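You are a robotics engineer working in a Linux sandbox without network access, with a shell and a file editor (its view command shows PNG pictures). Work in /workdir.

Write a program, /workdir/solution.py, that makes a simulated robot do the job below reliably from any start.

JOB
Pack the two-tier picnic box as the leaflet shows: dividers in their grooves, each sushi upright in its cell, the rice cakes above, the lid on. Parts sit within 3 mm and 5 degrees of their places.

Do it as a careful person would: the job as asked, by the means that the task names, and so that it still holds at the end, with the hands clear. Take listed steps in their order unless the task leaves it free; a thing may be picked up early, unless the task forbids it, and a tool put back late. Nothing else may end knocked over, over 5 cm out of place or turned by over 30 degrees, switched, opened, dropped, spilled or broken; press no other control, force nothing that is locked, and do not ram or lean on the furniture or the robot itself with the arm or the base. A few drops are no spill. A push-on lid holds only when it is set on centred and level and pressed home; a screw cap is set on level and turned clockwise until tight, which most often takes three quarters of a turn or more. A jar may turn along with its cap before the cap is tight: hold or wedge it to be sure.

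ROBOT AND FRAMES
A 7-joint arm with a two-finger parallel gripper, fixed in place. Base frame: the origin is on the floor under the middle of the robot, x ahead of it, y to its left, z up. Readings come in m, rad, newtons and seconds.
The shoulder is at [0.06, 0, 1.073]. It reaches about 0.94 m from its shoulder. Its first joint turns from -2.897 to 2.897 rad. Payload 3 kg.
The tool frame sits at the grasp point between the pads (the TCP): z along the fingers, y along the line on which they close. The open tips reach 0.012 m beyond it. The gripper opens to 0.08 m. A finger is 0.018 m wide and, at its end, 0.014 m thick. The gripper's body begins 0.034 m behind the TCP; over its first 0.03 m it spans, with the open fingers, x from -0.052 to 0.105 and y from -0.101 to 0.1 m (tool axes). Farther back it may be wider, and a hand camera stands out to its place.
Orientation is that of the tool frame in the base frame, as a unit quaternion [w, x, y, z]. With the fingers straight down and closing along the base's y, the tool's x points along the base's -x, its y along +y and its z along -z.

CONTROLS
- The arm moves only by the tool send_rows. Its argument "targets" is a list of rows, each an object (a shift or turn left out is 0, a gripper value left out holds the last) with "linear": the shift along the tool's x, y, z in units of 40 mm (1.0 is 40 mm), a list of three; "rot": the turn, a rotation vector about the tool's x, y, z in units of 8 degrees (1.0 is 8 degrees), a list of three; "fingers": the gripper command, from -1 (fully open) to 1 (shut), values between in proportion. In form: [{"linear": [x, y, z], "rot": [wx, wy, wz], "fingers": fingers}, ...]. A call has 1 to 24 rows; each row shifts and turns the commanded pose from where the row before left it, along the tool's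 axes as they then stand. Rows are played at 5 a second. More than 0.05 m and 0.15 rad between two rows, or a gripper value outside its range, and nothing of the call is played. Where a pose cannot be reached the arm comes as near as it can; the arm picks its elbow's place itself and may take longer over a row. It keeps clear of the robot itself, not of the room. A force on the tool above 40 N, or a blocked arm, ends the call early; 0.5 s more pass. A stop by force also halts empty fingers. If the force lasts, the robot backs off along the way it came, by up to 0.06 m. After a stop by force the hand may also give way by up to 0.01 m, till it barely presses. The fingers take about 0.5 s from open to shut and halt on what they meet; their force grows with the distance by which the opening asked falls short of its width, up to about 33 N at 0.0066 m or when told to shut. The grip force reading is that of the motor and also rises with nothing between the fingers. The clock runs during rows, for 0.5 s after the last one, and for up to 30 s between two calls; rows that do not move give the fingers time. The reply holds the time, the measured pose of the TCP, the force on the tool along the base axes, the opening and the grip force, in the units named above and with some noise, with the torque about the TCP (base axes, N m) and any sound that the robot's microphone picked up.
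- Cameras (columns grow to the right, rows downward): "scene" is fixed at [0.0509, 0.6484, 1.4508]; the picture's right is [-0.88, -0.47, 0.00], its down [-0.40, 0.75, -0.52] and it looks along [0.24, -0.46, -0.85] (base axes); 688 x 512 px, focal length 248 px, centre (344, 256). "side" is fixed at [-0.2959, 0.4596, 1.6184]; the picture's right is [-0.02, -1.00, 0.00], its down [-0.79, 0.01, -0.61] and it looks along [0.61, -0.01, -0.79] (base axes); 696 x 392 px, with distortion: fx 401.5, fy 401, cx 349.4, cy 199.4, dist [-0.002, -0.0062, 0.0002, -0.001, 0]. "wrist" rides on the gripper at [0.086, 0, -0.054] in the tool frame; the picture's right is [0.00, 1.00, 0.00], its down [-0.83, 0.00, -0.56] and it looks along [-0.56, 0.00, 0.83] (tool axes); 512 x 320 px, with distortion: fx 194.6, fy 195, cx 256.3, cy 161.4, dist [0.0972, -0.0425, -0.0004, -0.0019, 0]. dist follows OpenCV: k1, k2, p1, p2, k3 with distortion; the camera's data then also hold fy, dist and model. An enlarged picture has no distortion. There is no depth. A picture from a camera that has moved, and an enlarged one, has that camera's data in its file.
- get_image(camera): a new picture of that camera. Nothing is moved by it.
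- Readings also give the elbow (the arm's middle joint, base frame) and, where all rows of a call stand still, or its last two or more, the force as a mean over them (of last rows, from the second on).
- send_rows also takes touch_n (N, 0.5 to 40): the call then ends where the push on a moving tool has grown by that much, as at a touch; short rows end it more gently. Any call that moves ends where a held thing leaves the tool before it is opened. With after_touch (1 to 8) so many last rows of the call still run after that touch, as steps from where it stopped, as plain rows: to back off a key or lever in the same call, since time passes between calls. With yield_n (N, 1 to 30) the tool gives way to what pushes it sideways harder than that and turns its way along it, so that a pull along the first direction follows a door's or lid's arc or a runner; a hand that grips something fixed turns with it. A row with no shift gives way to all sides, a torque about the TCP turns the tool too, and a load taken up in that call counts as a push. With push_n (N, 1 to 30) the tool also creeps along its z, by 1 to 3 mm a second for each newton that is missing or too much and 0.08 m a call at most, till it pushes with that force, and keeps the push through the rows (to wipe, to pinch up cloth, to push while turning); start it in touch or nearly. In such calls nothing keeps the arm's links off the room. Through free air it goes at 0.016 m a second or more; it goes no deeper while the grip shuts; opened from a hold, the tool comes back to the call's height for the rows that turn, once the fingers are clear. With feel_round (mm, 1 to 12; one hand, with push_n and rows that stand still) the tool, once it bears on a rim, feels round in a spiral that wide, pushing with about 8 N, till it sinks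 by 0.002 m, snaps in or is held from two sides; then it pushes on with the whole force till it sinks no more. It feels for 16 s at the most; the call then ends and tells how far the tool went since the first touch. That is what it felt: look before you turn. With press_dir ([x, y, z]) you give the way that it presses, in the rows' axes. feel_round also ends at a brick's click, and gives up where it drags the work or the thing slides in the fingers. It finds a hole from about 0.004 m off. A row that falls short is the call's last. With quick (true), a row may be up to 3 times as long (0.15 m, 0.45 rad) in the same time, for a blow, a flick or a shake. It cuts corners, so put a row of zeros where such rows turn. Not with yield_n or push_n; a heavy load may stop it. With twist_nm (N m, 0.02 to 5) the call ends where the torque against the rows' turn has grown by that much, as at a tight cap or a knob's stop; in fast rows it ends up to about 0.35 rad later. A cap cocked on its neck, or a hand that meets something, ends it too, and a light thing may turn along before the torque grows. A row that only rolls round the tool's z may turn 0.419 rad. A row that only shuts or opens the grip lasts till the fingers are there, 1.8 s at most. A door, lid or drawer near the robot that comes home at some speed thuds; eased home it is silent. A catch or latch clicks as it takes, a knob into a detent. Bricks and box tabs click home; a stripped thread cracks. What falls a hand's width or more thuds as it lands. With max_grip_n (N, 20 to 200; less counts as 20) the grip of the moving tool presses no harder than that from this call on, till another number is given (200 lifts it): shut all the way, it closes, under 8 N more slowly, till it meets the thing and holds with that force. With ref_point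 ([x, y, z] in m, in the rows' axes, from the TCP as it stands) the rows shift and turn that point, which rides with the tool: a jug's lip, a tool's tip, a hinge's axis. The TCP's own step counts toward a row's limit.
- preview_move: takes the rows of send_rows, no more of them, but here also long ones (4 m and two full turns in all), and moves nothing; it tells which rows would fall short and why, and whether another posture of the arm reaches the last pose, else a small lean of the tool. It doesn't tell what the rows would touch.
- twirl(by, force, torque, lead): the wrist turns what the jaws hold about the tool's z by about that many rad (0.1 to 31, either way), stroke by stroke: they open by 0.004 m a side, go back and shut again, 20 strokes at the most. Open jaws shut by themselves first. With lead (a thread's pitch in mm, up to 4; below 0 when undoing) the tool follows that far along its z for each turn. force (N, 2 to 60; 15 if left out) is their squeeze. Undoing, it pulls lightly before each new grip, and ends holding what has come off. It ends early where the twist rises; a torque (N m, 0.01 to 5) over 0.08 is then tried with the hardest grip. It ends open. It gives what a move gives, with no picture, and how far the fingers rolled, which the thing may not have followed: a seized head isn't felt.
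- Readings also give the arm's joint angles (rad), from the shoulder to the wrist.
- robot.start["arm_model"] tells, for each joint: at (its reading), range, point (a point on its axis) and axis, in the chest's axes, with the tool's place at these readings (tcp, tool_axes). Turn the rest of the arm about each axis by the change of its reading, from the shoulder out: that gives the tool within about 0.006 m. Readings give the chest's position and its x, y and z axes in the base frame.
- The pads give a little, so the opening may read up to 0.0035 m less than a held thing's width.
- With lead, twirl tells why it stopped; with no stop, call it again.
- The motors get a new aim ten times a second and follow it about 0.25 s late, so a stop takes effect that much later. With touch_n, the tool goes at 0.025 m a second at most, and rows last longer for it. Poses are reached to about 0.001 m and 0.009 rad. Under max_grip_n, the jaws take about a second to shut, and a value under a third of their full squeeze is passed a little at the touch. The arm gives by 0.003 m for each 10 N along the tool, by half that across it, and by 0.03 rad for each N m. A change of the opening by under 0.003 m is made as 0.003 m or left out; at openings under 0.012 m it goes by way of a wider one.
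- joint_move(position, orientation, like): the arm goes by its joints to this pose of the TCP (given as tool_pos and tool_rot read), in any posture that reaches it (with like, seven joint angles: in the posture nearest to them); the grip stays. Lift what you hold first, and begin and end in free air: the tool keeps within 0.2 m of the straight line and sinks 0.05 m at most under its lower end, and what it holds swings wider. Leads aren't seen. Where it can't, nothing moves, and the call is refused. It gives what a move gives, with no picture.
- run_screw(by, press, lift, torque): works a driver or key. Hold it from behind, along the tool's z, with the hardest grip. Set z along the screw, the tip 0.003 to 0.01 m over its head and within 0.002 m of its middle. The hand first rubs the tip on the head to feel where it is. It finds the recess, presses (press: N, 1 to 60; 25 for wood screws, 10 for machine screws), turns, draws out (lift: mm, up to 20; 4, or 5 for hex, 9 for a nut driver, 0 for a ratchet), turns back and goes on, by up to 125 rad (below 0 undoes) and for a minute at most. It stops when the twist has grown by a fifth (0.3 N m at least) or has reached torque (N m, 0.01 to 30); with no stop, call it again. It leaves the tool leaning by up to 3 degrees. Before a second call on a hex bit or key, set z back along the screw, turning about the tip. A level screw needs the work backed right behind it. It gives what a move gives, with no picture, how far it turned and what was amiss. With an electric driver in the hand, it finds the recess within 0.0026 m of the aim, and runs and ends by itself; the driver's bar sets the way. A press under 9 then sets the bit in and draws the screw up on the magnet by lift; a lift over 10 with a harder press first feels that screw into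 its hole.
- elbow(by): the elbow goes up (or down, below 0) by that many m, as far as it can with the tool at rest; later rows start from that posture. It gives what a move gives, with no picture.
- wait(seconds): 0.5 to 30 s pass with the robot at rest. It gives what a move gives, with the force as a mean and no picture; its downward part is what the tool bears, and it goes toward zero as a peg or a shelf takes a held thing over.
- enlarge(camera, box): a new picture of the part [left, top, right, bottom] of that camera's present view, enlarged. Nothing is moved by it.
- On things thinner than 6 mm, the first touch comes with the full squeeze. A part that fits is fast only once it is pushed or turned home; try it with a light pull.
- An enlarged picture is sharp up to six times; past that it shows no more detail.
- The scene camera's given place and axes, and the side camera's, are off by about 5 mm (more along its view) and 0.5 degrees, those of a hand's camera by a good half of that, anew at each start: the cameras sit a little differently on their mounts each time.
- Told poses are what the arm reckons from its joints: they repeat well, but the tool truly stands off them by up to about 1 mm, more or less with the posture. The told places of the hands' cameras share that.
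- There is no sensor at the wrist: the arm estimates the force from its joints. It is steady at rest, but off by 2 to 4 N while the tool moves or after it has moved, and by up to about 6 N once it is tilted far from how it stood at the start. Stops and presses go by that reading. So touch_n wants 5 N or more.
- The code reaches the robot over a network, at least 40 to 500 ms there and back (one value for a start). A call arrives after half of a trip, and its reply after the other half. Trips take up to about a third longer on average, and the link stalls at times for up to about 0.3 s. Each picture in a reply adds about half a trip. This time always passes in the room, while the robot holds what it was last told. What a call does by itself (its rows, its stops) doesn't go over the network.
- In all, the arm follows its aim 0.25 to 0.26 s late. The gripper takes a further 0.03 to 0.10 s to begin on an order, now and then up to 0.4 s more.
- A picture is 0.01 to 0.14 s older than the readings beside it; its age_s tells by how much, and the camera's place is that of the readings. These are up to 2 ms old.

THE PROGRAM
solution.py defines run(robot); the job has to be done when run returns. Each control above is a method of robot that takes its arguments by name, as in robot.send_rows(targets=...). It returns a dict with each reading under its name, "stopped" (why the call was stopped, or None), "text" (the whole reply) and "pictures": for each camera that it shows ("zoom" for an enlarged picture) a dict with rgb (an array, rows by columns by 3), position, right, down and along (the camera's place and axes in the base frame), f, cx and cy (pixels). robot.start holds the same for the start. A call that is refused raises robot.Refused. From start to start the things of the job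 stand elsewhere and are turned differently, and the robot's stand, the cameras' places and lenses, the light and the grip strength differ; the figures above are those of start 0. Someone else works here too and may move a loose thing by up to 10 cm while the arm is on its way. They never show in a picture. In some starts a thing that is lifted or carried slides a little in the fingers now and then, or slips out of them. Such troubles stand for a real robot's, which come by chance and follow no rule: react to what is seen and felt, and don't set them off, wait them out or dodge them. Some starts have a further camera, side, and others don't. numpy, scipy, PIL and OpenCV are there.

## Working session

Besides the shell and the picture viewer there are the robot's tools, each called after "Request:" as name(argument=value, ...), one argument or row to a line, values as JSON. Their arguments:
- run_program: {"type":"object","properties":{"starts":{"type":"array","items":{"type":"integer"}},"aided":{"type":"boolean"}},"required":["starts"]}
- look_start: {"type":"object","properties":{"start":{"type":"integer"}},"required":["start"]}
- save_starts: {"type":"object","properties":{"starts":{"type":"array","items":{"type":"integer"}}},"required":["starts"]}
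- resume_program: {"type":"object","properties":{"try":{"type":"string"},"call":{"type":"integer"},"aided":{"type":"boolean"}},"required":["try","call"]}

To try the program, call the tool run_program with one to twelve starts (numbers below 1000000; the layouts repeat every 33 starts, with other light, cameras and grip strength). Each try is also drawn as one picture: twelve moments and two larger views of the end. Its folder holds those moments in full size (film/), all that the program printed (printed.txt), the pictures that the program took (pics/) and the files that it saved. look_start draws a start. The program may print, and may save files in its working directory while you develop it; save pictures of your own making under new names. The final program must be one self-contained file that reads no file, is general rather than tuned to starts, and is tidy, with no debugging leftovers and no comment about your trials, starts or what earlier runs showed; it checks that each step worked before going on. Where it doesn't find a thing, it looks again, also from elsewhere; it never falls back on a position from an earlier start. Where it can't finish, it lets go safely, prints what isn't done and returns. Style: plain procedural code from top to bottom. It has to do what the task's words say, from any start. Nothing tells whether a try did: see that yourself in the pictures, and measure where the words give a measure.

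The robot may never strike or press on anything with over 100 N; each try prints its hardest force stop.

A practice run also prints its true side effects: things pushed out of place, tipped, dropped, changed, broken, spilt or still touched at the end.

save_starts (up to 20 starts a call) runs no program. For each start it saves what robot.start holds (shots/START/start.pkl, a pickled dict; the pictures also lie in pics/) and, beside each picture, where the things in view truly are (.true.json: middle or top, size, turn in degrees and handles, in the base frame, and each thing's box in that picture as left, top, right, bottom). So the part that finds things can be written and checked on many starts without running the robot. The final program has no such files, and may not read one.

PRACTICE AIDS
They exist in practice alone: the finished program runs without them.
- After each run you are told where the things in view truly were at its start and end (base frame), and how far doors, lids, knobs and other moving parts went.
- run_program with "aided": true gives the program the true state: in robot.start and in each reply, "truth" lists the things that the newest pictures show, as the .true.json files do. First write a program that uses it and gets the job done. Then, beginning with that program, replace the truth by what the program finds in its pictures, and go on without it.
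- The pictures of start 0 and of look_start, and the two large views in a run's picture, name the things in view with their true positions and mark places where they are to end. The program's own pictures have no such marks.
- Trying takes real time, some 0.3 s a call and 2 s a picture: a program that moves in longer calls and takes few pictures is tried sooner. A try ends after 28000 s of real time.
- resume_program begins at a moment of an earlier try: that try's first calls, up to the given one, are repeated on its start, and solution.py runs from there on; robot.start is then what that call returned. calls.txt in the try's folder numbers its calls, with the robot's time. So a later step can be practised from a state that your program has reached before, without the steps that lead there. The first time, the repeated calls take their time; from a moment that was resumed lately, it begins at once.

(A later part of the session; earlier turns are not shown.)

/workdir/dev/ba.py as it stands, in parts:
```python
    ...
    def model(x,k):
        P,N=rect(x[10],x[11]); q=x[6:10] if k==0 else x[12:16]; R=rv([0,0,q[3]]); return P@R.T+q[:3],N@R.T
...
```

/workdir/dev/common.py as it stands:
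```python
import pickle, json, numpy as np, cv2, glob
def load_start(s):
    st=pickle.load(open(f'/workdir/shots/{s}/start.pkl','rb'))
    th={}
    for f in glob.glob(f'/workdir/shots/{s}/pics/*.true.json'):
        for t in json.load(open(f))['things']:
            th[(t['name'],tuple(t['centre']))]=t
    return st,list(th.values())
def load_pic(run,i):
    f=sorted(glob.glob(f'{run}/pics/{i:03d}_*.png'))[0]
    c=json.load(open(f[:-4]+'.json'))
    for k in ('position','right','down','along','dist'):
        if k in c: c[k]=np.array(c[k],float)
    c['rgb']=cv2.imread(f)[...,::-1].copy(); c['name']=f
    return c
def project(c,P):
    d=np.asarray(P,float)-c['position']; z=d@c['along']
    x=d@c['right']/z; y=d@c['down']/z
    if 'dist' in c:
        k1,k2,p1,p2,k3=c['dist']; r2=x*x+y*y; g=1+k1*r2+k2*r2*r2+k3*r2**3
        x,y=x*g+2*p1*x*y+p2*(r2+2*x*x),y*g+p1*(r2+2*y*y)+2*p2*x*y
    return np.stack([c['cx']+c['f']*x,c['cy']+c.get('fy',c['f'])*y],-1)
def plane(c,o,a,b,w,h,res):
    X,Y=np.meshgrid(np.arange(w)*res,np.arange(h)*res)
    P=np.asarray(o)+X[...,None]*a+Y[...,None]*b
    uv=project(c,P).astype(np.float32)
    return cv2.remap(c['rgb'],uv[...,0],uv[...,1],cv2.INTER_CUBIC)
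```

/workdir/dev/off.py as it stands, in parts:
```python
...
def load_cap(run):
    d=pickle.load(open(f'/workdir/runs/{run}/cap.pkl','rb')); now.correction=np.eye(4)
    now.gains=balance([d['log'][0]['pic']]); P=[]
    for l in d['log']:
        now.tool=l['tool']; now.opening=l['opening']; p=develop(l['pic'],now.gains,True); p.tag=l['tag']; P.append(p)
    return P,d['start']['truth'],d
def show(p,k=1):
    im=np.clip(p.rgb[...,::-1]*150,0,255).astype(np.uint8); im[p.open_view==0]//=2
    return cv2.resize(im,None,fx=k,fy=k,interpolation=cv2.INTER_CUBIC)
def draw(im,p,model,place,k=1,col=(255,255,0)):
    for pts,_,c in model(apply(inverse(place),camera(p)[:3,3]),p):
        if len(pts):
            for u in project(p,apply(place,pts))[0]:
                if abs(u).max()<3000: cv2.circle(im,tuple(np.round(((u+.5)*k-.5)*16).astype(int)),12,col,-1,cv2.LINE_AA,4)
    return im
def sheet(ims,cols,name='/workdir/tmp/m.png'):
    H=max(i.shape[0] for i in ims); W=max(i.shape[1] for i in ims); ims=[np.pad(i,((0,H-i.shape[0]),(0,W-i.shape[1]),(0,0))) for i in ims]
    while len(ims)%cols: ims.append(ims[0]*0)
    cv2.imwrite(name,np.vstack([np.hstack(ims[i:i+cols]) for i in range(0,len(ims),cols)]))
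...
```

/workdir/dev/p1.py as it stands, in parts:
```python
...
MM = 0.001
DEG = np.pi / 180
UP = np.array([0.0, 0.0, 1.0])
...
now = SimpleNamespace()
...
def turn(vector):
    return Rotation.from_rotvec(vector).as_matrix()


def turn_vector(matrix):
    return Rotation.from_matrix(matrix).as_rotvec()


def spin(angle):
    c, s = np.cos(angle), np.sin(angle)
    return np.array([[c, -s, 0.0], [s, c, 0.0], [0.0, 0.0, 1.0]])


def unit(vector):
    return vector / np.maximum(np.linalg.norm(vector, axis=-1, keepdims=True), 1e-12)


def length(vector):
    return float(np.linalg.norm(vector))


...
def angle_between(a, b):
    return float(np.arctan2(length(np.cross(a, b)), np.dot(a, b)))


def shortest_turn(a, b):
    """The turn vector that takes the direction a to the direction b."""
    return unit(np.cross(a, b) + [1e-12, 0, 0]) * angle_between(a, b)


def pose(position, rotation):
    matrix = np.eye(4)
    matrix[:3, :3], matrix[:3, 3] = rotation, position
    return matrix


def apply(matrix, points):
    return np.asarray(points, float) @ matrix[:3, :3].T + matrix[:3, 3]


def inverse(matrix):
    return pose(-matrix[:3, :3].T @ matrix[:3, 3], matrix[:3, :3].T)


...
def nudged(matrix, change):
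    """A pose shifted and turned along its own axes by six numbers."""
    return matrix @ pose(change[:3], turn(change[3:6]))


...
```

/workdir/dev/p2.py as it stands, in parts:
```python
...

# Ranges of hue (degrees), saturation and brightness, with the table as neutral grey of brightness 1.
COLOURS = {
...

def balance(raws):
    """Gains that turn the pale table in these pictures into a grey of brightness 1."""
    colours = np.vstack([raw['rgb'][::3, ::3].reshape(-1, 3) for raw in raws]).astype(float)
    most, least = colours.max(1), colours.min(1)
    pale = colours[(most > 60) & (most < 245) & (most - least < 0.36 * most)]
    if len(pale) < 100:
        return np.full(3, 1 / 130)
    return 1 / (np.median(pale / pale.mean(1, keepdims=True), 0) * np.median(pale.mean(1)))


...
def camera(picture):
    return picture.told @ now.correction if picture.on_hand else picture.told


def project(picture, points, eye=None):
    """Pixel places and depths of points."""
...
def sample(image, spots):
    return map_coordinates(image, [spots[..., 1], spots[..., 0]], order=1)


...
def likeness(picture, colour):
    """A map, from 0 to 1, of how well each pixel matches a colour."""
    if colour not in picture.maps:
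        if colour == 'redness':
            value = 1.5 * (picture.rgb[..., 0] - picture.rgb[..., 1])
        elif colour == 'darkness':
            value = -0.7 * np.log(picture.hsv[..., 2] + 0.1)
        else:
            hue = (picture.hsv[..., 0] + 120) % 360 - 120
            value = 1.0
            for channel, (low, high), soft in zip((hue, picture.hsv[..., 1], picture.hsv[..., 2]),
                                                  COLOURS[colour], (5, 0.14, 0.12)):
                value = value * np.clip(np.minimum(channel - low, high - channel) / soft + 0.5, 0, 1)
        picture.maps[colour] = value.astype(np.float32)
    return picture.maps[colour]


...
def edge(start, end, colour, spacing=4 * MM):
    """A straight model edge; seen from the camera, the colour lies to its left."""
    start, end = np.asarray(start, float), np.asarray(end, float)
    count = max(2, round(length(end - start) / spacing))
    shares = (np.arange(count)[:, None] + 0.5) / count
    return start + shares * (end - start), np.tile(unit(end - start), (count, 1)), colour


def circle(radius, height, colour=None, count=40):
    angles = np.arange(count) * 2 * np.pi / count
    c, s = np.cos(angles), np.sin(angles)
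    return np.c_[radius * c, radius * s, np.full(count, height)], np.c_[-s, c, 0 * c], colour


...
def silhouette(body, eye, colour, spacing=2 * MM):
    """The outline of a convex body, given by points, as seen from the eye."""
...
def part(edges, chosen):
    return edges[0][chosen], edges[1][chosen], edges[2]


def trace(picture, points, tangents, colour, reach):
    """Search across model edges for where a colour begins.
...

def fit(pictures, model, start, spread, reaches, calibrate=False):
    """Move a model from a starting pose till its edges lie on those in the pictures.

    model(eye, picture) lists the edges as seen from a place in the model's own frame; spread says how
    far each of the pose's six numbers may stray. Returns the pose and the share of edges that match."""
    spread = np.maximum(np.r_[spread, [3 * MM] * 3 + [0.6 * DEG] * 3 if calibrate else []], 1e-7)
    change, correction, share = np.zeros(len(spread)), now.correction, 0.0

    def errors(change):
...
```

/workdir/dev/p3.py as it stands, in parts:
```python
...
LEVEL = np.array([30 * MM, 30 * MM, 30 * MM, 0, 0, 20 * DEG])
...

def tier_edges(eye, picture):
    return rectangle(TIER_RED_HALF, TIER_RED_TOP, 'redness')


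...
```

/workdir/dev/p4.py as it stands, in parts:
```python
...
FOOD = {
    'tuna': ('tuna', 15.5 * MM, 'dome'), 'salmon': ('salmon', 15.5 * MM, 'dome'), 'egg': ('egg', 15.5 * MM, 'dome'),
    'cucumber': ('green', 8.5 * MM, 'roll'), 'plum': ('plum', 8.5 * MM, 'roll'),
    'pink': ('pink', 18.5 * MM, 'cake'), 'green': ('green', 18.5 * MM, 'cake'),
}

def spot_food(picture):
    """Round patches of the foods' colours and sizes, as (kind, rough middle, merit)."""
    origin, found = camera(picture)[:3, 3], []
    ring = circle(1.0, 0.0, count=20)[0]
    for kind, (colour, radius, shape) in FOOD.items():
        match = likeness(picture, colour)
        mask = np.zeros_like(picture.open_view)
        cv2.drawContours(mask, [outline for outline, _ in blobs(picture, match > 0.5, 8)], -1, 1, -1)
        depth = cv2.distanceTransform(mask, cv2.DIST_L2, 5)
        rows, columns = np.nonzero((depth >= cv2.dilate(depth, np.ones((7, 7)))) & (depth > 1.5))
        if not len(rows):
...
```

View /workdir/tmp/m.png

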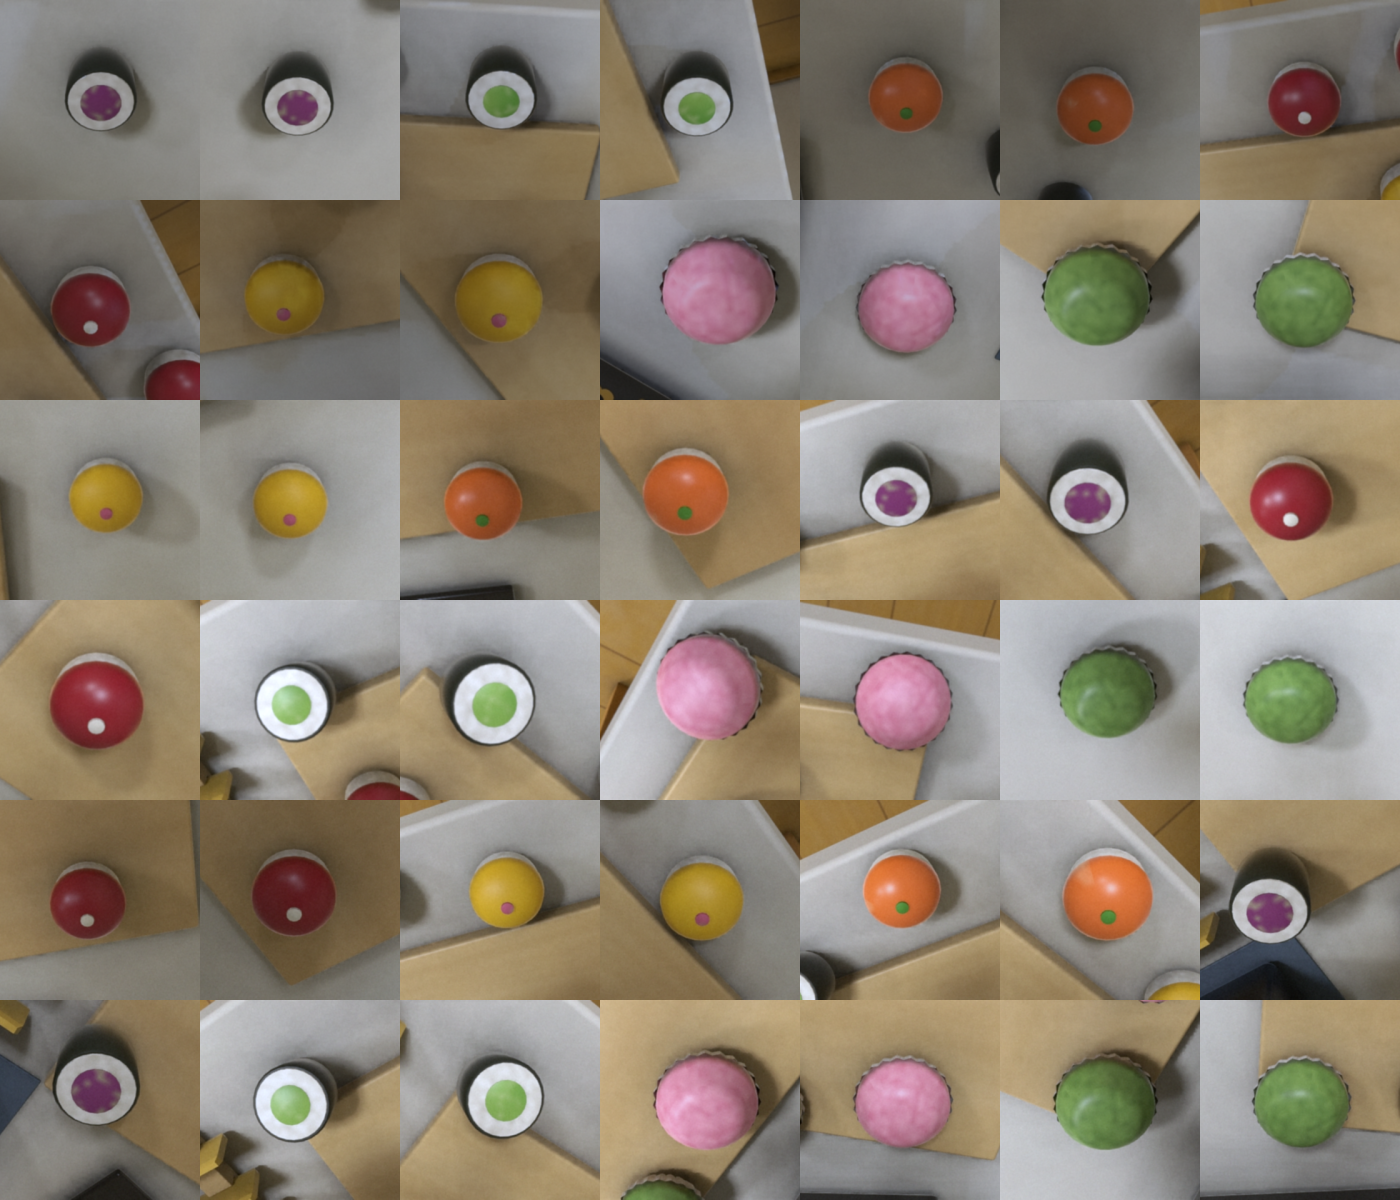

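```bash
cd /workdir && cat > tmp/t5.py <<'E'
import sys; sys.path.insert(0,'dev')
from off import *
import glob
from scipy.optimize import least_squares
def fing(k,o):
    X0,Y0,Z0,X1,Z1=k; g=o/2; E=[]
    for s in(1,-1):
        a,b=sorted([s*(g+2e-3),s*(g+8e-3)])
        E+=[edge([X0,b,Z0],[X0,a,Z0],'darkness',1e-3),edge([X1,a,Z1],[X1,b,Z1],'darkness',1e-3)]
        e=[[X0,s*(g+Y0),-4e-3],[X0,s*(g+Y0),7e-3]][::s]; E.append(edge(*e,'darkness',1e-3))
    return np.vstack([e[0] for e in E]),np.vstack([e[1] for e in E])
k0=np.array([8.8,9.6,9.5,-8.8,-7])*1e-3
D=[];ims=[]
for r in sorted(glob.glob('runs/008*')):
    P,th,d=load_cap(r[5:]); C=[p for p in P if p.tag=='cal']; F=[p for p in P if p.tag=='fing']
    T=pose(np.array(th[0]['centre'])-0.025*UP,spin(th[0]['yaw']*DEG))
    T,sh=fit(C,tier_edges,T,LEVEL,np.array([8,4,2,1,1])*MM,True)
    M=[]
    for p in C:
        E=tier_edges(0,0); pts=np.vstack([e[0] for e in E]); tan=np.vstack([e[1] for e in E])
        f,n,g,v=trace(p,apply(T,pts),tan@T[:3,:3].T,'redness',1e-3); M.append((p,pts,f,n,g,0))
    for p in F:
        p.open_view[:]=1; pts,tan=fing(k0,p.opening); f,n,g,v=trace(p,apply(p.tool,pts),tan@p.tool[:3,:3].T,'darkness',3.5e-3); M.append((p,None,f,n,g,1))
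        if len(D)<3:
            im=show(p)
            for u,gg in zip(f,g): cv2.circle(im,tuple(np.round(u).astype(int)),1,(0,255,0) if gg else (255,0,255),-1)
            ims.append(im)
    D.append((r,T,now.correction.copy(),M,th[0]))
sheet(ims,4)
def one(i,x,k,split=False):
    r,T,c,M,t=D[i]; out=[]; T=nudged(T,np.r_[x[6:9],0,0,x[9]])
    for p,pts,f,n,g,isf in M:
        W=apply(p.tool,fing(k,p.opening)[0]) if isf else apply(T,pts)
        sp,dep=project(p,W,p.told@nudged(c,x[:6])); out.append((((sp-f)*n).sum(1)*dep/p.focal[0]*1e3)[g]*(3 if isf else 1))
    return (out,T,nudged(c,x[:6])) if split else np.concatenate(out)
def res(x): return np.concatenate([one(i,x[5+10*i:15+10*i],k0+x[:5]) for i in range(len(D))])
x=least_squares(res,np.zeros(5+10*len(D)),loss='cauchy',f_scale=.5,x_scale=1e-3,max_nfev=25).x
print('k',(k0+x[:5])*1e3); EE=[]
for i,(r,T0,c0,M,t) in enumerate(D):
    out,T,c=one(i,x[5+10*i:15+10*i],k0+x[:5],True); e=(T[:3,3]+0.025*UP-t['centre'])*1e3; EE.append(np.r_[e,c[:3,3]*1e3])
    print(r[-2:],np.round(e,1),np.round((T0[:3,3]+0.025*UP-t['centre'])*1e3,1),'cam',np.round(c[:3,3]*1e3,1),np.round(turn_vector(c[:3,:3])/DEG,2),np.round([np.median(abs(o)) for o in out],2))
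print(np.mean(EE,0),np.std(EE,0))
E
python3 tmp/t5.py
```

```text
k [10.7209  8.0745  6.4745 -3.4416 -9.608 ]
33 [-1.1 -0.4  1.3] [-1.1 -0.4  1.2] cam [ 1.7 -2.4  0.5] [ 0.35  0.24 -0.17] [0.12 0.16 0.15 0.13 0.32 0.37 0.85 0.32]
36 [-0.7  0.6  0.6] [-0.7  0.6  0.4] cam [-2.5  3.8 -4.8] [ 0.06  0.37 -0.27] [0.09 0.27 0.11 0.28 0.58 0.36 0.27 0.31]
37 [ 1.1 -1.4  1.4] [ 1.  -1.5  2.2] cam [ 0.6  1.9 -2.7] [ 0.28 -0.86 -0.05] [0.28 0.18 0.26 0.12 1.02 0.53 0.29 0.21]
38 [ 0.3 -0.5  2.2] [ 0.4 -0.5  0.7] cam [-0.4  0.1  1.7] [ 0.4   0.2  -0.37] [0.14 0.13 0.14 0.2  0.5  0.29 1.92 0.35]
39 [-1.2  0.2  1.6] [-1.1  0.2  1.2] cam [3.9 0.9 1.8] [ 0.27 -0.21 -0.02] [0.14 0.12 0.13 0.11 0.46 0.34 0.2  0.49]
41 [-0.6 -0.8  1.1] [-0.6 -0.8  1.1] cam [ 0.9  2.6 -1. ] [ 0.47 -0.3   0.25] [0.17 0.15 0.19 0.14 0.38 1.15 0.26 0.46]
43 [-1.1 -0.3  0.9] [-1.1 -0.2  0.3] cam [ 2.9  0.6 -4.1] [0.25 0.03 0.04] [0.22 0.09 0.18 0.12 0.74 0.08 0.57 2.66]
44 [ 0.6 -1.5  0.7] [ 0.7 -1.4 -0.4] cam [-0.6  1.6 -1.1] [ 0.34  0.23 -0.23] [0.15 0.18 0.13 0.11 0.22 1.72 0.44 0.48]
46 [ 0.5 -0.1  2. ] [ 0.5 -0.1  2.7] cam [ 3.   1.5 -5. ] [-0.31 -0.27  0.01] [0.29 0.08 0.2  0.12 0.28 0.24 0.46 0.65]
48 [-1.4 -0.6  0.9] [-1.4 -0.5  0.8] cam [ 2.7  1.1 -6.8] [ 0.07  0.29 -0.24] [0.2  0.09 0.14 0.07 0.38 0.45 0.31 0.26]
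49 [ 0.1 -2.1  0.9] [ 0.  -2.1  1.2] cam [-0.5 -0.9 -2.8] [0.09 0.05 0.04] [0.15 0.17 0.18 0.12 0.16 1.24 1.54 0.33]
50 [-0.4  0.3  0.5] [-0.5  0.4  1.2] cam [-2.3  0.5 -2.2] [ 0.46  0.8  -0.04] [0.13 0.13 0.17 0.17 0.44 0.4  0.18 0.45]
[-0.3225 -0.5387  1.1755  0.7879  0.9338 -2.2018] [0.7879 0.7725 0.5012 2.0166 1.5344 2.5989]
```

View /workdir/tmp/m.png

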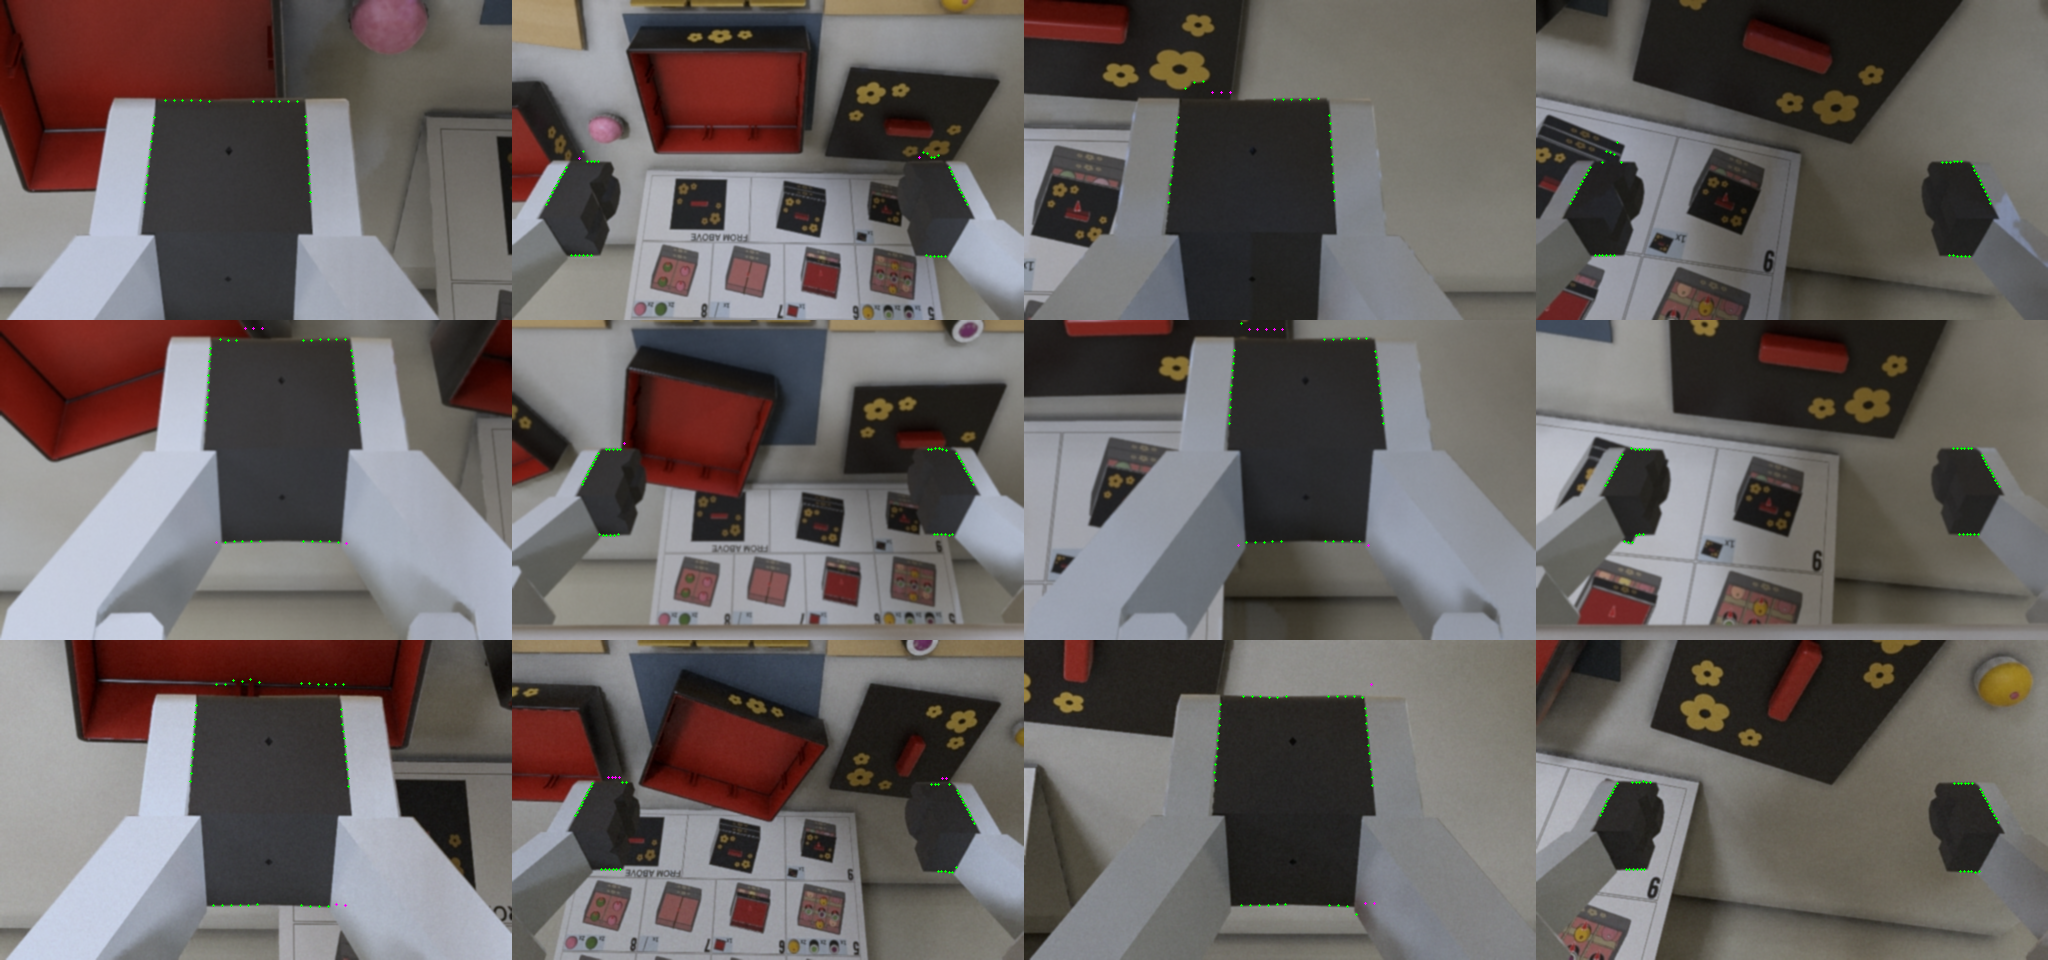

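```bash
cd /workdir && python3 - <<'E'
s=open('tmp/t5.py').read()
s=s.replace("X0,Y0,Z0,X1,Z1=k;","X0,Y0,Z0,Y1,Z1=k; X1=-X0;").replace("[[X0,s*(g+Y0),-4e-3],","[[X0,s*(g+Y1),-4e-3],").replace("k0=np.array([8.8,9.6,9.5,-8.8,-7])","k0=np.array([8.8,9.2,9.,9.6,-6.5])")
s=s.replace("F=[p for p in P if p.tag=='fing']","F=[p for p in P if p.tag=='fing' and p.opening>.05]").replace("3.5e-3","4.5e-3")
s=s.replace("    return (out,T,nudged(c,x[:6])) if split else np.concatenate(out)","""    cc=nudged(c,x[:6]); e=(T[:3,3]+0.025*UP-t['centre'])*1e3
    if split: return (out,T,cc)
    o=np.concatenate(out); o=np.sign(o)*np.sqrt(.25*np.log1p((o/.5)**2))
    return np.r_[o,e*4,cc[:3,3]*1e3*1.5]""").replace("loss='cauchy',f_scale=.5,","")
s=s.replace("sheet(ims,4)","")
open('tmp/t5.py','w').write(s)
E
python3 tmp/t5.py
```

```text
k [ 8.4244  9.5227  9.6694  9.5849 -5.5942]
33 [-0.9 -0.3 -0.1] [-1.1 -0.4  1.2] cam [ 1.5 -3.4  1.9] [ 0.29  0.28 -0.26] [0.15 0.12 0.12 0.13 0.38 0.22]
36 [-0.6  0.6 -0.4] [-0.7  0.6  0.4] cam [-2.2  3.  -3.7] [-0.02  0.28 -0.07] [0.14 0.34 0.07 0.27 0.44 0.65]
37 [ 1.1 -1.1  0.2] [ 1.  -1.5  2.2] cam [ 0.6  1.  -1.6] [ 0.22 -0.87 -0.06] [0.29 0.25 0.3  0.18 0.34 0.24]
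38 [ 0.4 -0.5  0.5] [ 0.4 -0.5  0.7] cam [-0.1 -0.7  3. ] [ 0.4   0.13 -0.27] [0.15 0.15 0.13 0.26 0.19 0.23]
39 [-0.9  0.2  0.3] [-1.1  0.2  1.2] cam [2.8 0.1 2.9] [ 0.24  0.08 -0.56] [0.15 0.15 0.18 0.17 0.25 0.6 ]
41 [-0.4 -0.7  0.1] [-0.6 -0.8  1.1] cam [0.1 1.4 0. ] [ 0.33 -0.13  0.11] [0.23 0.12 0.2  0.1  0.32 0.3 ]
43 [-0.9 -0.2 -0.2] [-1.1 -0.2  0.3] cam [ 2.5 -0.4 -2.8] [ 0.15  0.12 -0.14] [0.23 0.1  0.24 0.09 0.34 2.36]
44 [ 0.7 -1.4 -0.2] [ 0.7 -1.4 -0.4] cam [ 0.2  0.4 -0. ] [0.2  0.04 0.  ] [0.18 0.2  0.23 0.14 1.28 0.34]
46 [ 0.6 -0.1  0.4] [ 0.5 -0.1  2.7] cam [ 2.6  0.6 -3.4] [-0.32 -0.16 -0.17] [0.32 0.21 0.28 0.09 0.33 0.43]
48 [-1.2 -0.6 -0.2] [-1.4 -0.5  0.8] cam [ 2.8  0.2 -5.5] [-0.01  0.28 -0.32] [0.16 0.12 0.3  0.12 0.43 0.3 ]
49 [ 0.2 -1.9 -0.2] [ 0.  -2.1  1.2] cam [ 0.1 -1.7 -1.6] [ 0.03 -0.09  0.29] [0.2  0.16 0.22 0.13 0.51 0.26]
50 [-0.3  0.3 -0.3] [-0.5  0.4  1.2] cam [-1.7 -0.5 -1.2] [0.35 0.67 0.14] [0.17 0.14 0.14 0.16 0.56 0.31]
[-0.1744 -0.4863 -0.0195  0.7647 -0.0036 -1.0045] [0.7179 0.6872 0.2771 1.6232 1.5265 2.5771]
```

```bash
cd /workdir && python3 - <<'E'
s=open('dev/p2.py').read()
a=s.index("def fit(")
s=s[:a]+'''def pad_edges(picture):
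    """The outline of the dark finger pads, in the base frame."""
    gap, edges = picture.opening / 2 / MM, []
    for side in (1, -1):
        left, right = sorted([side * (gap + 2), side * (gap + 8)])
        flank = [[8.45, side * (gap + 9.55), -4], [8.45, side * (gap + 9.55), 7]][::side]
        for ends in ([[8.45, right, 9.65], [8.45, left, 9.65]], [[-8.45, left, -5.6], [-8.45, right, -5.6]], flank):
            edges.append(edge(*apply(picture.tool, np.array(ends) * MM), 'darkness', 0.25 * MM))
    return edges


def match_edges(picture, edges, place, reach):
    """Trace a model's edges. Returns the matches, and how many points could be seen at all."""
    matches, possible = [], 0
    for colour in {colour for points, _, colour in edges if len(points)}:
        points, tangents = (np.vstack([e[i] for e in edges if e[2] == colour]) for i in (0, 1))
        found, inward, good, visible = trace(picture, apply(place, points), tangents @ place[:3, :3].T, colour, reach)
        matches.append((picture, points[good], found[good], inward[good]))
        possible += visible.sum()
    return matches, possible


def fit(pictures, model, start, spread, reaches, pads=()):
    """Move a model from a starting pose till its edges lie on those in the pictures.

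    model(eye) lists the edges as seen from a place in the model's own frame; spread says how far each
    of the pose's six numbers may stray. With pictures of the finger pads, the camera's seat on the hand
    is fitted too. Returns the pose and the share of the edges that match."""
    spread = np.maximum(np.r_[spread, [4 * MM] * 3 + [0.6 * DEG] * 3 if pads else []], 1e-7)
    change, correction, share = np.zeros(len(spread)), now.correction, 0.0

    def errors(change):
        place, parts = nudged(start, change), []
        for picture, points, found, inward in matches:
            eye = picture.told @ nudged(correction, change[6:]) if pads else None
            fixed = any(picture is other for other in pads)
            spots, depth = project(picture, points if fixed else apply(place, points), eye)
            parts.append(np.sum((spots - found) * inward, 1) * depth / picture.focal[0])
        return np.concatenate(parts)

    for reach in reaches:
        place = nudged(start, change)
        traced = [match_edges(picture, model(apply(inverse(place), camera(picture)[:3, 3])), place, reach)
                  for picture in pictures]
        traced += [match_edges(picture, pad_edges(picture), np.eye(4), min(reach, 5 * MM)) for picture in pads]
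        matches = [match for found, _ in traced for match in found]
        if sum(len(match[1]) for match in matches) < 8:
            return place, 0.0
        for _ in range(3):
            error = errors(change)
            slopes = np.column_stack([(errors(change + 1e-5 * step) - error) / 1e-5 for step in np.eye(len(change))])
            weights = 1 / (1 + (error / max(reach / 4, 0.3 * MM)) ** 2) / MM ** 2
            change = change - np.linalg.solve(slopes.T @ (weights[:, None] * slopes) + np.diag(spread ** -2),
                                              slopes.T @ (weights * error) + change / spread ** 2)
        if pads:
            now.correction = nudged(correction, change[6:])
        share = np.sum(np.abs(errors(change)) < max(reaches[-1] / 2, 0.7 * MM)) / sum(count for _, count in traced)
    return nudged(start, change), share
'''
s=s.replace("-0.7 * np.log(picture.hsv[..., 2] + 0.1)","-0.8 * np.log(picture.hsv[..., 2] + 0.2)")
open('dev/p2.py','w').write(s)
s=open('dev/p3.py').read().replace("def tier_edges(eye, picture):","def tier_edges(eye):"); open('dev/p3.py','w').write(s)
s=open('dev/off.py').read().replace("camera(p)[:3,3]),p):","camera(p)[:3,3])):")
s+='''
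def calib(P,th):
    C=[p for p in P if p.tag=='cal']; F=[p for p in P if p.tag=='fing' and p.opening>.05]
    for p in F: p.open_view[:]=1
    T=pose(np.array(th[0]['centre'])-0.025*UP,spin(th[0]['yaw']*DEG)); now.table=0.74
    return fit(C,tier_edges,T,LEVEL,np.array([8,5,3,2,1,1])*MM,F)
RUNS=[r[14:] for r in sorted(_g.glob('/workdir/runs/008*'))]
'''
open('dev/off.py','w').write(s)
s=open('dev/p4.py').read()
s=s.replace('''

def spot_food(''','''
# Each shape: its profile as (height, radius) in mm, and the height at which its colour begins.
SHAPES = {
    'dome': ([(0, 10), (4.2, 15.4), (11, 16.3), (13.4, 16.6), (15.5, 16.8), (19, 15.9), (22, 14.1), (25, 10.9),
              (26.8, 7.2), (27.8, 3)], 13.4),
    'roll': ([(0, 16), (1, 17), (26, 17), (27, 16)], 27),
    'cake': ([(0, 17), (6, 19), (12, 20.3), (15, 20.3), (19, 18.8), (23, 15.3), (26, 10.3), (27.7, 4)], 12),
}
ROLL_RICE = 15.3 * MM
BODIES = {shape: np.vstack([circle(r * MM, z * MM)[0] for z, r in profile]) for shape, (profile, _) in SHAPES.items()}


def food_model(kind):
    colour, radius, shape = FOOD[kind]
    profile, waist = np.array(SHAPES[shape][0]) * MM, SHAPES[shape][1] * MM

    def edges(eye):
        outline = silhouette(BODIES[shape], eye, 'darkness' if shape == 'roll' else colour)
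        if shape == 'roll':
            face = [circle(radius, waist, colour), circle(ROLL_RICE, waist, 'white')]
            flanks = (outline[0][:, 2] > 3 * MM) & (outline[0][:, 2] < waist - 3 * MM)
            return [part(outline, flanks)] + (face if unit(eye - waist * UP)[2] > 0.2 else [])
        belt = circle(np.interp(waist, *profile.T), waist, colour, 50)
        facing = np.sum(unit(belt[0] * [1, 1, 0]) * unit(eye - belt[0]), 1) > 0.08
        found = [part(outline, outline[0][:, 2] > waist + 0.3 * MM), part(belt, facing)]
        if shape == 'dome' and unit(eye - profile[-1, 0] * UP)[2] > 0.3:
            points, tangents, _ = circle(*profile[-1, ::-1], count=20)
            found.append((points, -tangents, colour))
        return found

    return edges


def spot_food(''')
open('dev/p4.py','w').write(s)
E
cat > tmp/t6.py <<'E'
import sys; sys.path.insert(0,'dev')
from off import *
ims=[]; import collections; COL=collections.defaultdict(list); keepf=[]
FREE=np.array([20*MM]*3+[40*DEG]*2+[0])
for r in RUNS:
    P,th,d=load_cap(r); T,sh=calib(P,th); print(r,np.round((T[:3,3]+0.025*UP-th[0]['centre'])*1e3,1),round(sh,2),end=' ')
    idx=[i for i,p in enumerate(P) if p.tag=='food'][::2]
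    for i in idx:
        k=d['log'][i]['kind']; c=d['log'][i]['at']; m=food_model(k)
        T,sh=fit(P[i:i+2],m,pose([c[0],c[1],0.745],np.eye(3)),FREE,np.array([10,8,5,3,2,1,1])*MM)
        mid=apply(T,[0,0,.014]); t=min(th,key=lambda t:length(mid-t['centre'])); e=(mid-t['centre'])*1e3
        print(f"{k[:3]} {sh:.2f} z{T[2,3]*1e3-740:.1f} t{angle_between(T[:3,2],UP)/DEG:.0f}"+(f"/{t['tilt']} e{length(e[:2]):.1f}" if length(e)<15 else ''),end=' | ')
        keepf.append((r,i,k,T,sh,now.correction))
        if r[-2:] in('39','49','48'):
            ims.append(draw(show(P[i+1]),P[i+1],m,T)[50:270,146:366])
    print()
sheet(ims,7); pickle.dump(keepf,open('tmp/foodfits.pkl','wb'))
E
python3 tmp/t6.py
```

```text
008_start33 [-0.9 -0.3 -0. ] 0.95 plu 0.65 z0.2 t3 | cuc 0.88 z0.9 t2/0 e1.0 | sal 0.98 z1.2 t1/0 e1.7 | tun 0.59 z7.2 t30/0 e7.1 | egg 0.99 z11.2 t1/0 e1.0 | pin 0.76 z3.6 t17 | gre 0.71 z12.5 t15 | 
008_start36 [-0.7  0.6 -0.3] 0.97 sal 0.94 z0.0 t1/0 e0.8 | cuc 0.83 z0.4 t4/0 e0.5 | plu 0.80 z10.5 t4 | tun 0.50 z7.6 t10/0 e0.8 | egg 1.00 z0.1 t0/0 e0.9 | pin 0.82 z12.6 t17 | gre 0.72 z2.5 t13 | 
008_start37 [ 1.2 -1.3  0.3] 0.96 cuc 0.95 z11.1 t2/0 e0.7 | tun 0.53 z-0.8 t22/0 e1.9 | sal 0.83 z12.3 t0/0 e0.8 | plu 0.69 z11.1 t4 | egg 0.94 z12.0 t1/0 e0.3 | gre 0.63 z13.3 t14 | pin 0.70 z3.8 t13 | 
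008_start38 [ 0.4 -0.5  0.9] 0.99 cuc 0.93 z11.6 t2/0 e1.3 | egg 0.98 z1.6 t1/0 e0.5 | tun 0.46 z10.8 t25/0 e1.1 | sal 0.97 z12.6 t1/0 e0.6 | gre 0.74 z3.5 t14 | pin 0.69 z14.5 t13 | 
008_start39 [-1.1  0.3  0.5] 0.99 egg 0.97 z1.4 t2/0 e1.6 | sal 0.90 z12.0 t2/0 e1.6 | plu 0.76 z1.2 t5 | tun 0.53 z8.6 t11/0 e1.0 | cuc 0.79 z7.8 t25/23 e1.0 | pin 0.59 z10.5 t26 | gre 0.68 z2.6 t15 | 
008_start41 [-0.4 -0.8  0.2] 0.92 sal 0.93 z11.1 t1/0 e1.4 | plu 0.77 z10.1 t3 | egg 1.00 z11.0 t1/0 e0.7 | cuc 0.92 z0.6 t2/0 e1.0 | tun 0.54 z9.0 t7/0 e1.5 | pin 0.62 z11.8 t25 | gre 0.72 z12.9 t15 | 
008_start43 [-1.  -0.2 -0.1] 0.87 plu 0.67 z0.4 t2 | egg 0.97 z0.8 t1/0 e0.5 | cuc 0.95 z10.8 t2/0 e0.8 | sal 0.88 z11.9 t0/0 e0.6 | tun 0.72 z-0.4 t8/0 e1.0 | gre 0.68 z8.3 t18 | pin 0.73 z12.8 t10 | 
008_start44 [ 0.7 -1.5 -0.5] 0.94 sal 0.95 z0.3 t1/0 e1.9 | tun 0.61 z-0.1 t20/0 e2.9 | cuc 0.88 z10.3 t4/0 e0.6 | plu 0.68 z-0.5 t2 | egg 1.00 z11.2 t1/0 e1.8 | pin 0.74 z13.7 t17 | gre 0.68 z3.3 t14 | 
008_start46 [ 0.6 -0.1  1. ] 0.94 egg 0.98 z0.9 t1/0 e0.9 | plu 0.73 z10.0 t3 | tun 0.46 z1.0 t42/0 e0.9 | sal 0.80 z11.3 t1/0 e0.6 | cuc 0.96 z0.3 t1/0 e1.1 | pin 0.74 z12.6 t17 | gre 0.64 z3.2 t15 | 
008_start48 [-1.3 -0.6 -0. ] 0.95 egg 0.90 z8.7 t41/40 e1.3 | plu 0.71 z0.5 t3 | sal 0.94 z12.0 t1/0 e1.4 | cuc 0.82 z7.1 t23/20 e1.7 | tun 0.56 z0.6 t5/0 e1.3 | gre 0.75 z12.6 t13 | pin 0.78 z9.4 t20 | 
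008_start49 [ 0.2 -2.1 -0.3] 0.95 tun 0.31 z5.0 t31/0 e2.9 | egg 1.00 z1.3 t0/0 e1.0 | sal 1.00 z1.4 t1/0 e1.4 | plu 0.74 z10.6 t3 | cuc 0.87 z7.1 t24/22 e1.7 | pin 0.81 z13.0 t15 | gre 0.75 z12.9 t11 | 
008_start50 [-0.3  0.3 -0.4] 0.97 cuc 0.93 z0.7 t2/0 e0.7 | egg 0.91 z11.4 t1/0 e0.5 | sal 0.94 z0.9 t1/0 e1.1 | plu 0.74 z11.1 t4 | tun 0.59 z11.5 t11/0 e1.2 | pin 0.78 z13.0 t15 | gre 0.69 z3.2 t13 | 
```

View /workdir/tmp/m.png

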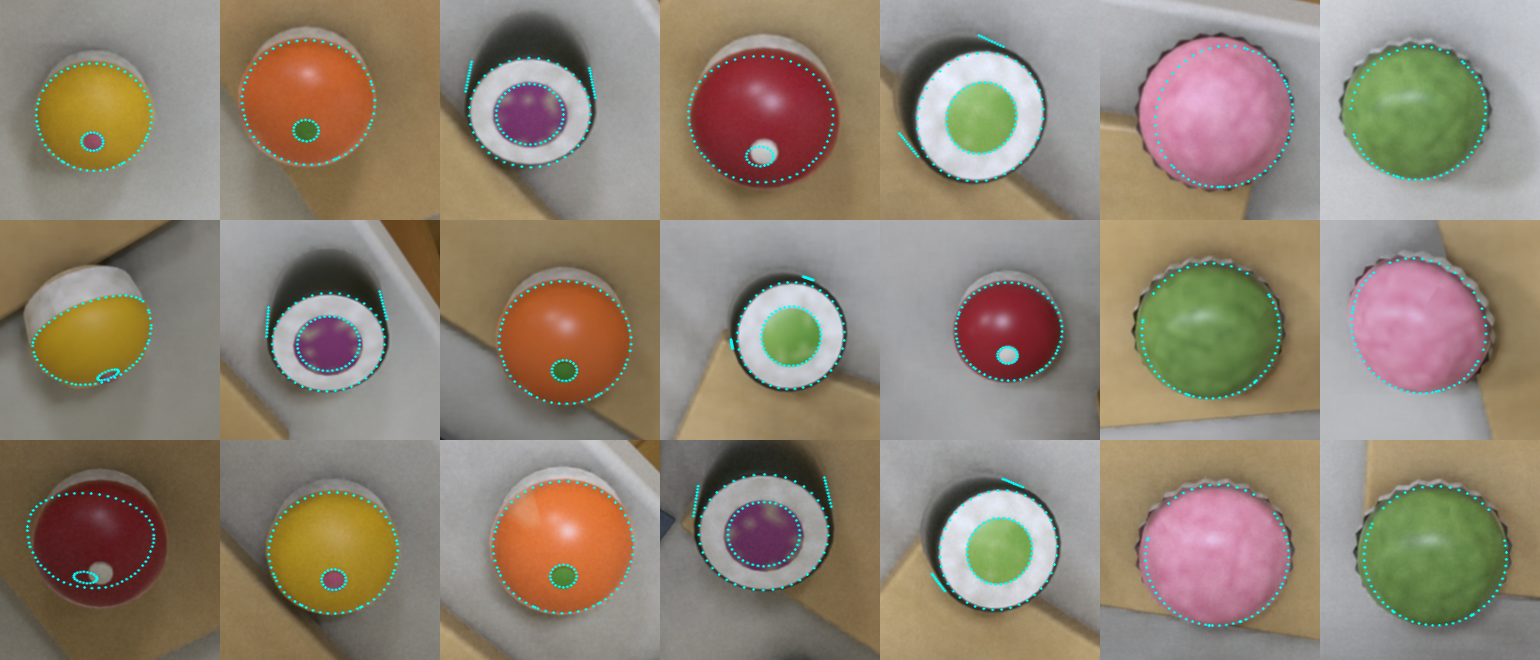

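```bash
cd /workdir && cat > tmp/t7.py <<'E'
import sys; sys.path.insert(0,'dev')
from off import *
import collections; COL=collections.defaultdict(list)
K=pickle.load(open('tmp/foodfits.pkl','rb'))
def add(k,p,pts):
    sp=project(p,pts)[0]; ok=sample(p.open_view,sp)>0
    if ok.sum()<5: return
    sp=np.round(sp[ok]).astype(int); h=p.hsv[sp[:,1],sp[:,0]].copy(); h[:,0]=(h[:,0]+120)%360-120; COL[k].append(np.percentile(h,[10,50,90],axis=0))
for r in RUNS:
    P,th,d=load_cap(r); T,sh=calib(P,th)
    for p in P:
        if p.tag=='cal': add('floor',p,apply(T,np.vstack([circle(x,.007)[0] for x in(.01,.03,.05)])))
        if p.tag=='div':
            t=th[4]; add('divtop',p,apply(pose(t['centre'],spin(t['yaw']*DEG)),np.c_[np.linspace(-.07,.07,50),np.zeros(50),np.full(50,.012)]))
    for rr,i,k,T,sh,c in K:
        if rr==r:
            for p in P[i:i+2]:
                if FOOD[k][2]=='roll':
                    add(k,p,apply(T,np.vstack([circle(x,.027)[0] for x in(.003,.006)]))); add('rice',p,apply(T,circle(.013,.027)[0]))
                else:
                    m=apply(T,[0,0,.017]); R=turn(shortest_turn(UP,camera(p)[:3,3]-m)); add(k,p,m+np.vstack([circle(x,0)[0] for x in(.006,.009,.012)])@R.T)
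for k,v in COL.items():
    v=np.array(v); print(f'{k:9s}',' | '.join(f"{v[:,0,j].min():6.2f} {v[:,1,j].min():6.2f} {np.median(v[:,1,j]):6.2f} {v[:,1,j].max():6.2f} {v[:,2,j].max():6.2f}" for j in range(3)))
E
python3 tmp/t7.py
```

```text
floor      -0.37   2.45   5.19   5.87   6.85 |   0.56   0.68   0.78   0.83   0.85 |   0.60   0.69   0.87   1.08   1.09
divtop     40.65  42.52  43.87  44.44  45.12 |   0.49   0.53   0.56   0.59   0.61 |   0.63   0.73   0.96   1.24   1.30
plum      -51.77 -49.66 -46.44 -41.40 -28.13 |   0.29   0.50   0.51   0.53   0.55 |   0.53   0.54   0.69   0.85   0.93
rice      -113.76  28.27 216.48 228.16 236.31 |   0.00   0.01   0.03   0.07   0.10 |   0.87   0.90   1.19   1.70   1.79
cucumber   84.40  85.96  91.19  97.42 113.93 |   0.20   0.35   0.50   0.53   0.57 |   0.63   0.68   0.91   1.29   1.47
salmon     16.82  19.56  20.48  22.20  23.88 |   0.52   0.70   0.73   0.75   0.77 |   0.69   0.75   1.17   1.42   1.56
tuna      -12.08  -6.57  -5.33  -0.87   2.98 |   0.28   0.63   0.67   0.70   0.73 |   0.53   0.59   0.84   1.00   1.26
egg        41.90  44.41  45.26  46.92  51.00 |   0.52   0.74   0.76   0.79   0.81 |   0.72   0.81   1.12   1.31   1.44
pink      -55.84 -30.91 -27.13 -23.05 -14.39 |   0.17   0.28   0.32   0.34   0.39 |   0.94   1.13   1.31   1.43   1.56
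green      87.75  90.49  92.15  93.91 101.66 |   0.30   0.43   0.44   0.45   0.48 |   0.57   0.68   0.86   0.97   1.15
```

```bash
cd /workdir && python3 - <<'E'
s=open('dev/p2.py').read()
a=s.index("# Ranges of hue"); b=s.index("def balance")
s=s[:a]+'''# Ranges of hue (degrees, with the width of their soft ends), saturation and brightness; the table is
# a neutral grey of brightness 1.
COLOURS = {
    'red': ((-4, 13, 5), (0.5, 2), (0.1, 9)),
    'tuna': ((-28, 3, 16), (0.42, 2), (0.1, 9)),
    'salmon': ((12, 28, 6), (0.48, 2), (0.25, 9)),
    'egg': ((38.5, 62, 7), (0.57, 2), (0.25, 9)),
    'gold': ((39, 62, 6), (0.34, 2), (0.12, 9)),
    'wood': ((22, 62, 5), (0.22, 2), (0.15, 9)),
    'pink': ((-66, -7, 8), (0.15, 0.5), (0.55, 9)),
    'green': ((66, 140, 12), (0.2, 2), (0.2, 9)),
    'plum': ((-80, -20, 10), (0.24, 2), (0.15, 1.2)),
    'white': ((-200, 400, 1), (-1, 0.22), (0.5, 9)),
    'black': ((-200, 400, 1), (-1, 0.6), (-1, 0.33)),
}


'''+s[b:]
s=s.replace('''            hue = (picture.hsv[..., 0] + 120) % 360 - 120
            value = 1.0
            for channel, (low, high), soft in zip((hue, picture.hsv[..., 1], picture.hsv[..., 2]),
                                                  COLOURS[colour], (5, 0.14, 0.12)):
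''','''            hue, saturation, brightness = COLOURS[colour]
            value = 1.0
            for channel, (low, high, soft) in (((picture.hsv[..., 0] + 120) % 360 - 120, hue),
                                               (picture.hsv[..., 1], (*saturation, 0.14)),
                                               (picture.hsv[..., 2], (*brightness, 0.12))):
''')
open('dev/p2.py','w').write(s)
E
cat > tmp/t8.py <<'E'
import sys; sys.path.insert(0,'dev')
from off import *
from scipy.optimize import least_squares
K=pickle.load(open('tmp/foodfits.pkl','rb')); D={'cake':[],'plum':[],'cucumber':[],'rice':[],'dome':[]}
for r in RUNS:
    P,th,d=load_cap(r); T0,sh=calib(P,th)
    for rr,i,k,T,sh,c in K:
        if rr!=r or (r[-2:],k) in(('39','pink'),('41','pink'),('43','green'),('48','pink'),('39','cucumber'),('48','cucumber'),('49','cucumber'),('48','egg')): continue
        at=d['log'][i]['at']; z=0.75 if T[2,3]>0.746 else 0.74
        if k=='tuna': continue
        for key,col in ([(k,FOOD[k][0]),('rice','white')] if FOOD[k][2]=='roll' else [(FOOD[k][2],k)]):
            V=[]
            for p in P[i:i+2]:
                m=likeness(p,col)>.5
                if key=='rice': m|=likeness(p,FOOD[k][0])>.1; m=cv2.morphologyEx(m.astype(np.uint8),cv2.MORPH_CLOSE,np.ones((2,2)))
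                u=project(p,apply(T,[0,0,.024]))[0]
                cs=[c for c in cv2.findContours(m.astype(np.uint8),cv2.RETR_LIST,cv2.CHAIN_APPROX_NONE)[0] if cv2.pointPolygonTest(c,(float(u[0]),float(u[1])),False)>0 and 700<cv2.contourArea(c)<40000]
                if not cs: continue
                c=max(cs,key=cv2.contourArea)[::6,0].astype(float); c+=0.5*unit(c-c.mean(0)); V.append((p,camera(p),c))
            if len(V)==2: D[key].append((apply(T,[0,0,.016])[:2],z,V))
def body(key,k):
    if key in('cake','dome'):
        R,zc,H,n,w=k; t=np.linspace(0,np.pi/2,12); zz=zc+(H-zc)*np.sin(t)**(2/n); rr=R*np.cos(t)**(2/n)
        pr=list(zip(zz,rr))+[(w,R-0.3)]
    else: pr=[(k[1],k[0])]
    return np.vstack([circle(r*MM,z*MM,count=60)[0] for z,r in pr])
for key,k0 in(('cake',[21.5,15,28,2.1,13]),('dome',[16.8,15,28,2.1,13.4]),('plum',[10,27]),('cucumber',[8.5,27]),('rice',[15.3,27])):
    DD=D[key][:16]; n=len(k0)
    def res(x):
        B=body(key,x[:n]); out=[]
        for j,(xy,z,V) in enumerate(DD):
            for p,cam,c in V:
                sp,dep=project(p,B+np.r_[xy+x[n+2*j:n+2*j+2]*MM,z],cam); h=cv2.convexHull(sp.astype(np.float32))[:,0].astype(float)
                e=unit(np.roll(h,-1,0)-h); nn=np.c_[e[:,1],-e[:,0]]; h=sp[cv2.convexHull(sp.astype(np.float32),returnPoints=False)[:,0]]
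                out.append((((c[:,None]-h[None])*nn[None]).sum(2)).max(1)*dep.mean()/p.focal[0]*1e3)
        return np.r_[np.concatenate(out),(x[:n]-k0)*.2]
    o=least_squares(res,np.r_[k0,np.zeros(2*len(DD))],loss='cauchy',f_scale=.4,diff_step=None,x_scale=1,max_nfev=15,jac=lambda x:np.column_stack([(res(x+.05*e)-res(x))/.05 for e in np.eye(len(x))]))
    print(key,len(DD),o.x[:n],np.median(abs(o.fun)))
E
timeout 550 python3 tmp/t8.py
```

```text
cake 16 [22.0019 12.2153 34.2966  1.5572 15.5376] 0.2410349096032975
dome 16 [17.1497 16.3407 32.3724  1.5208 13.9547] 0.17994153533903973
plum 11 [ 9.1118 27.9789] 0.3819037666731495
cucumber 9 [ 8.5332 28.1733] 0.1520779634348337
rice 4 [15.5048 27.6752] 1.7599059611687184
```

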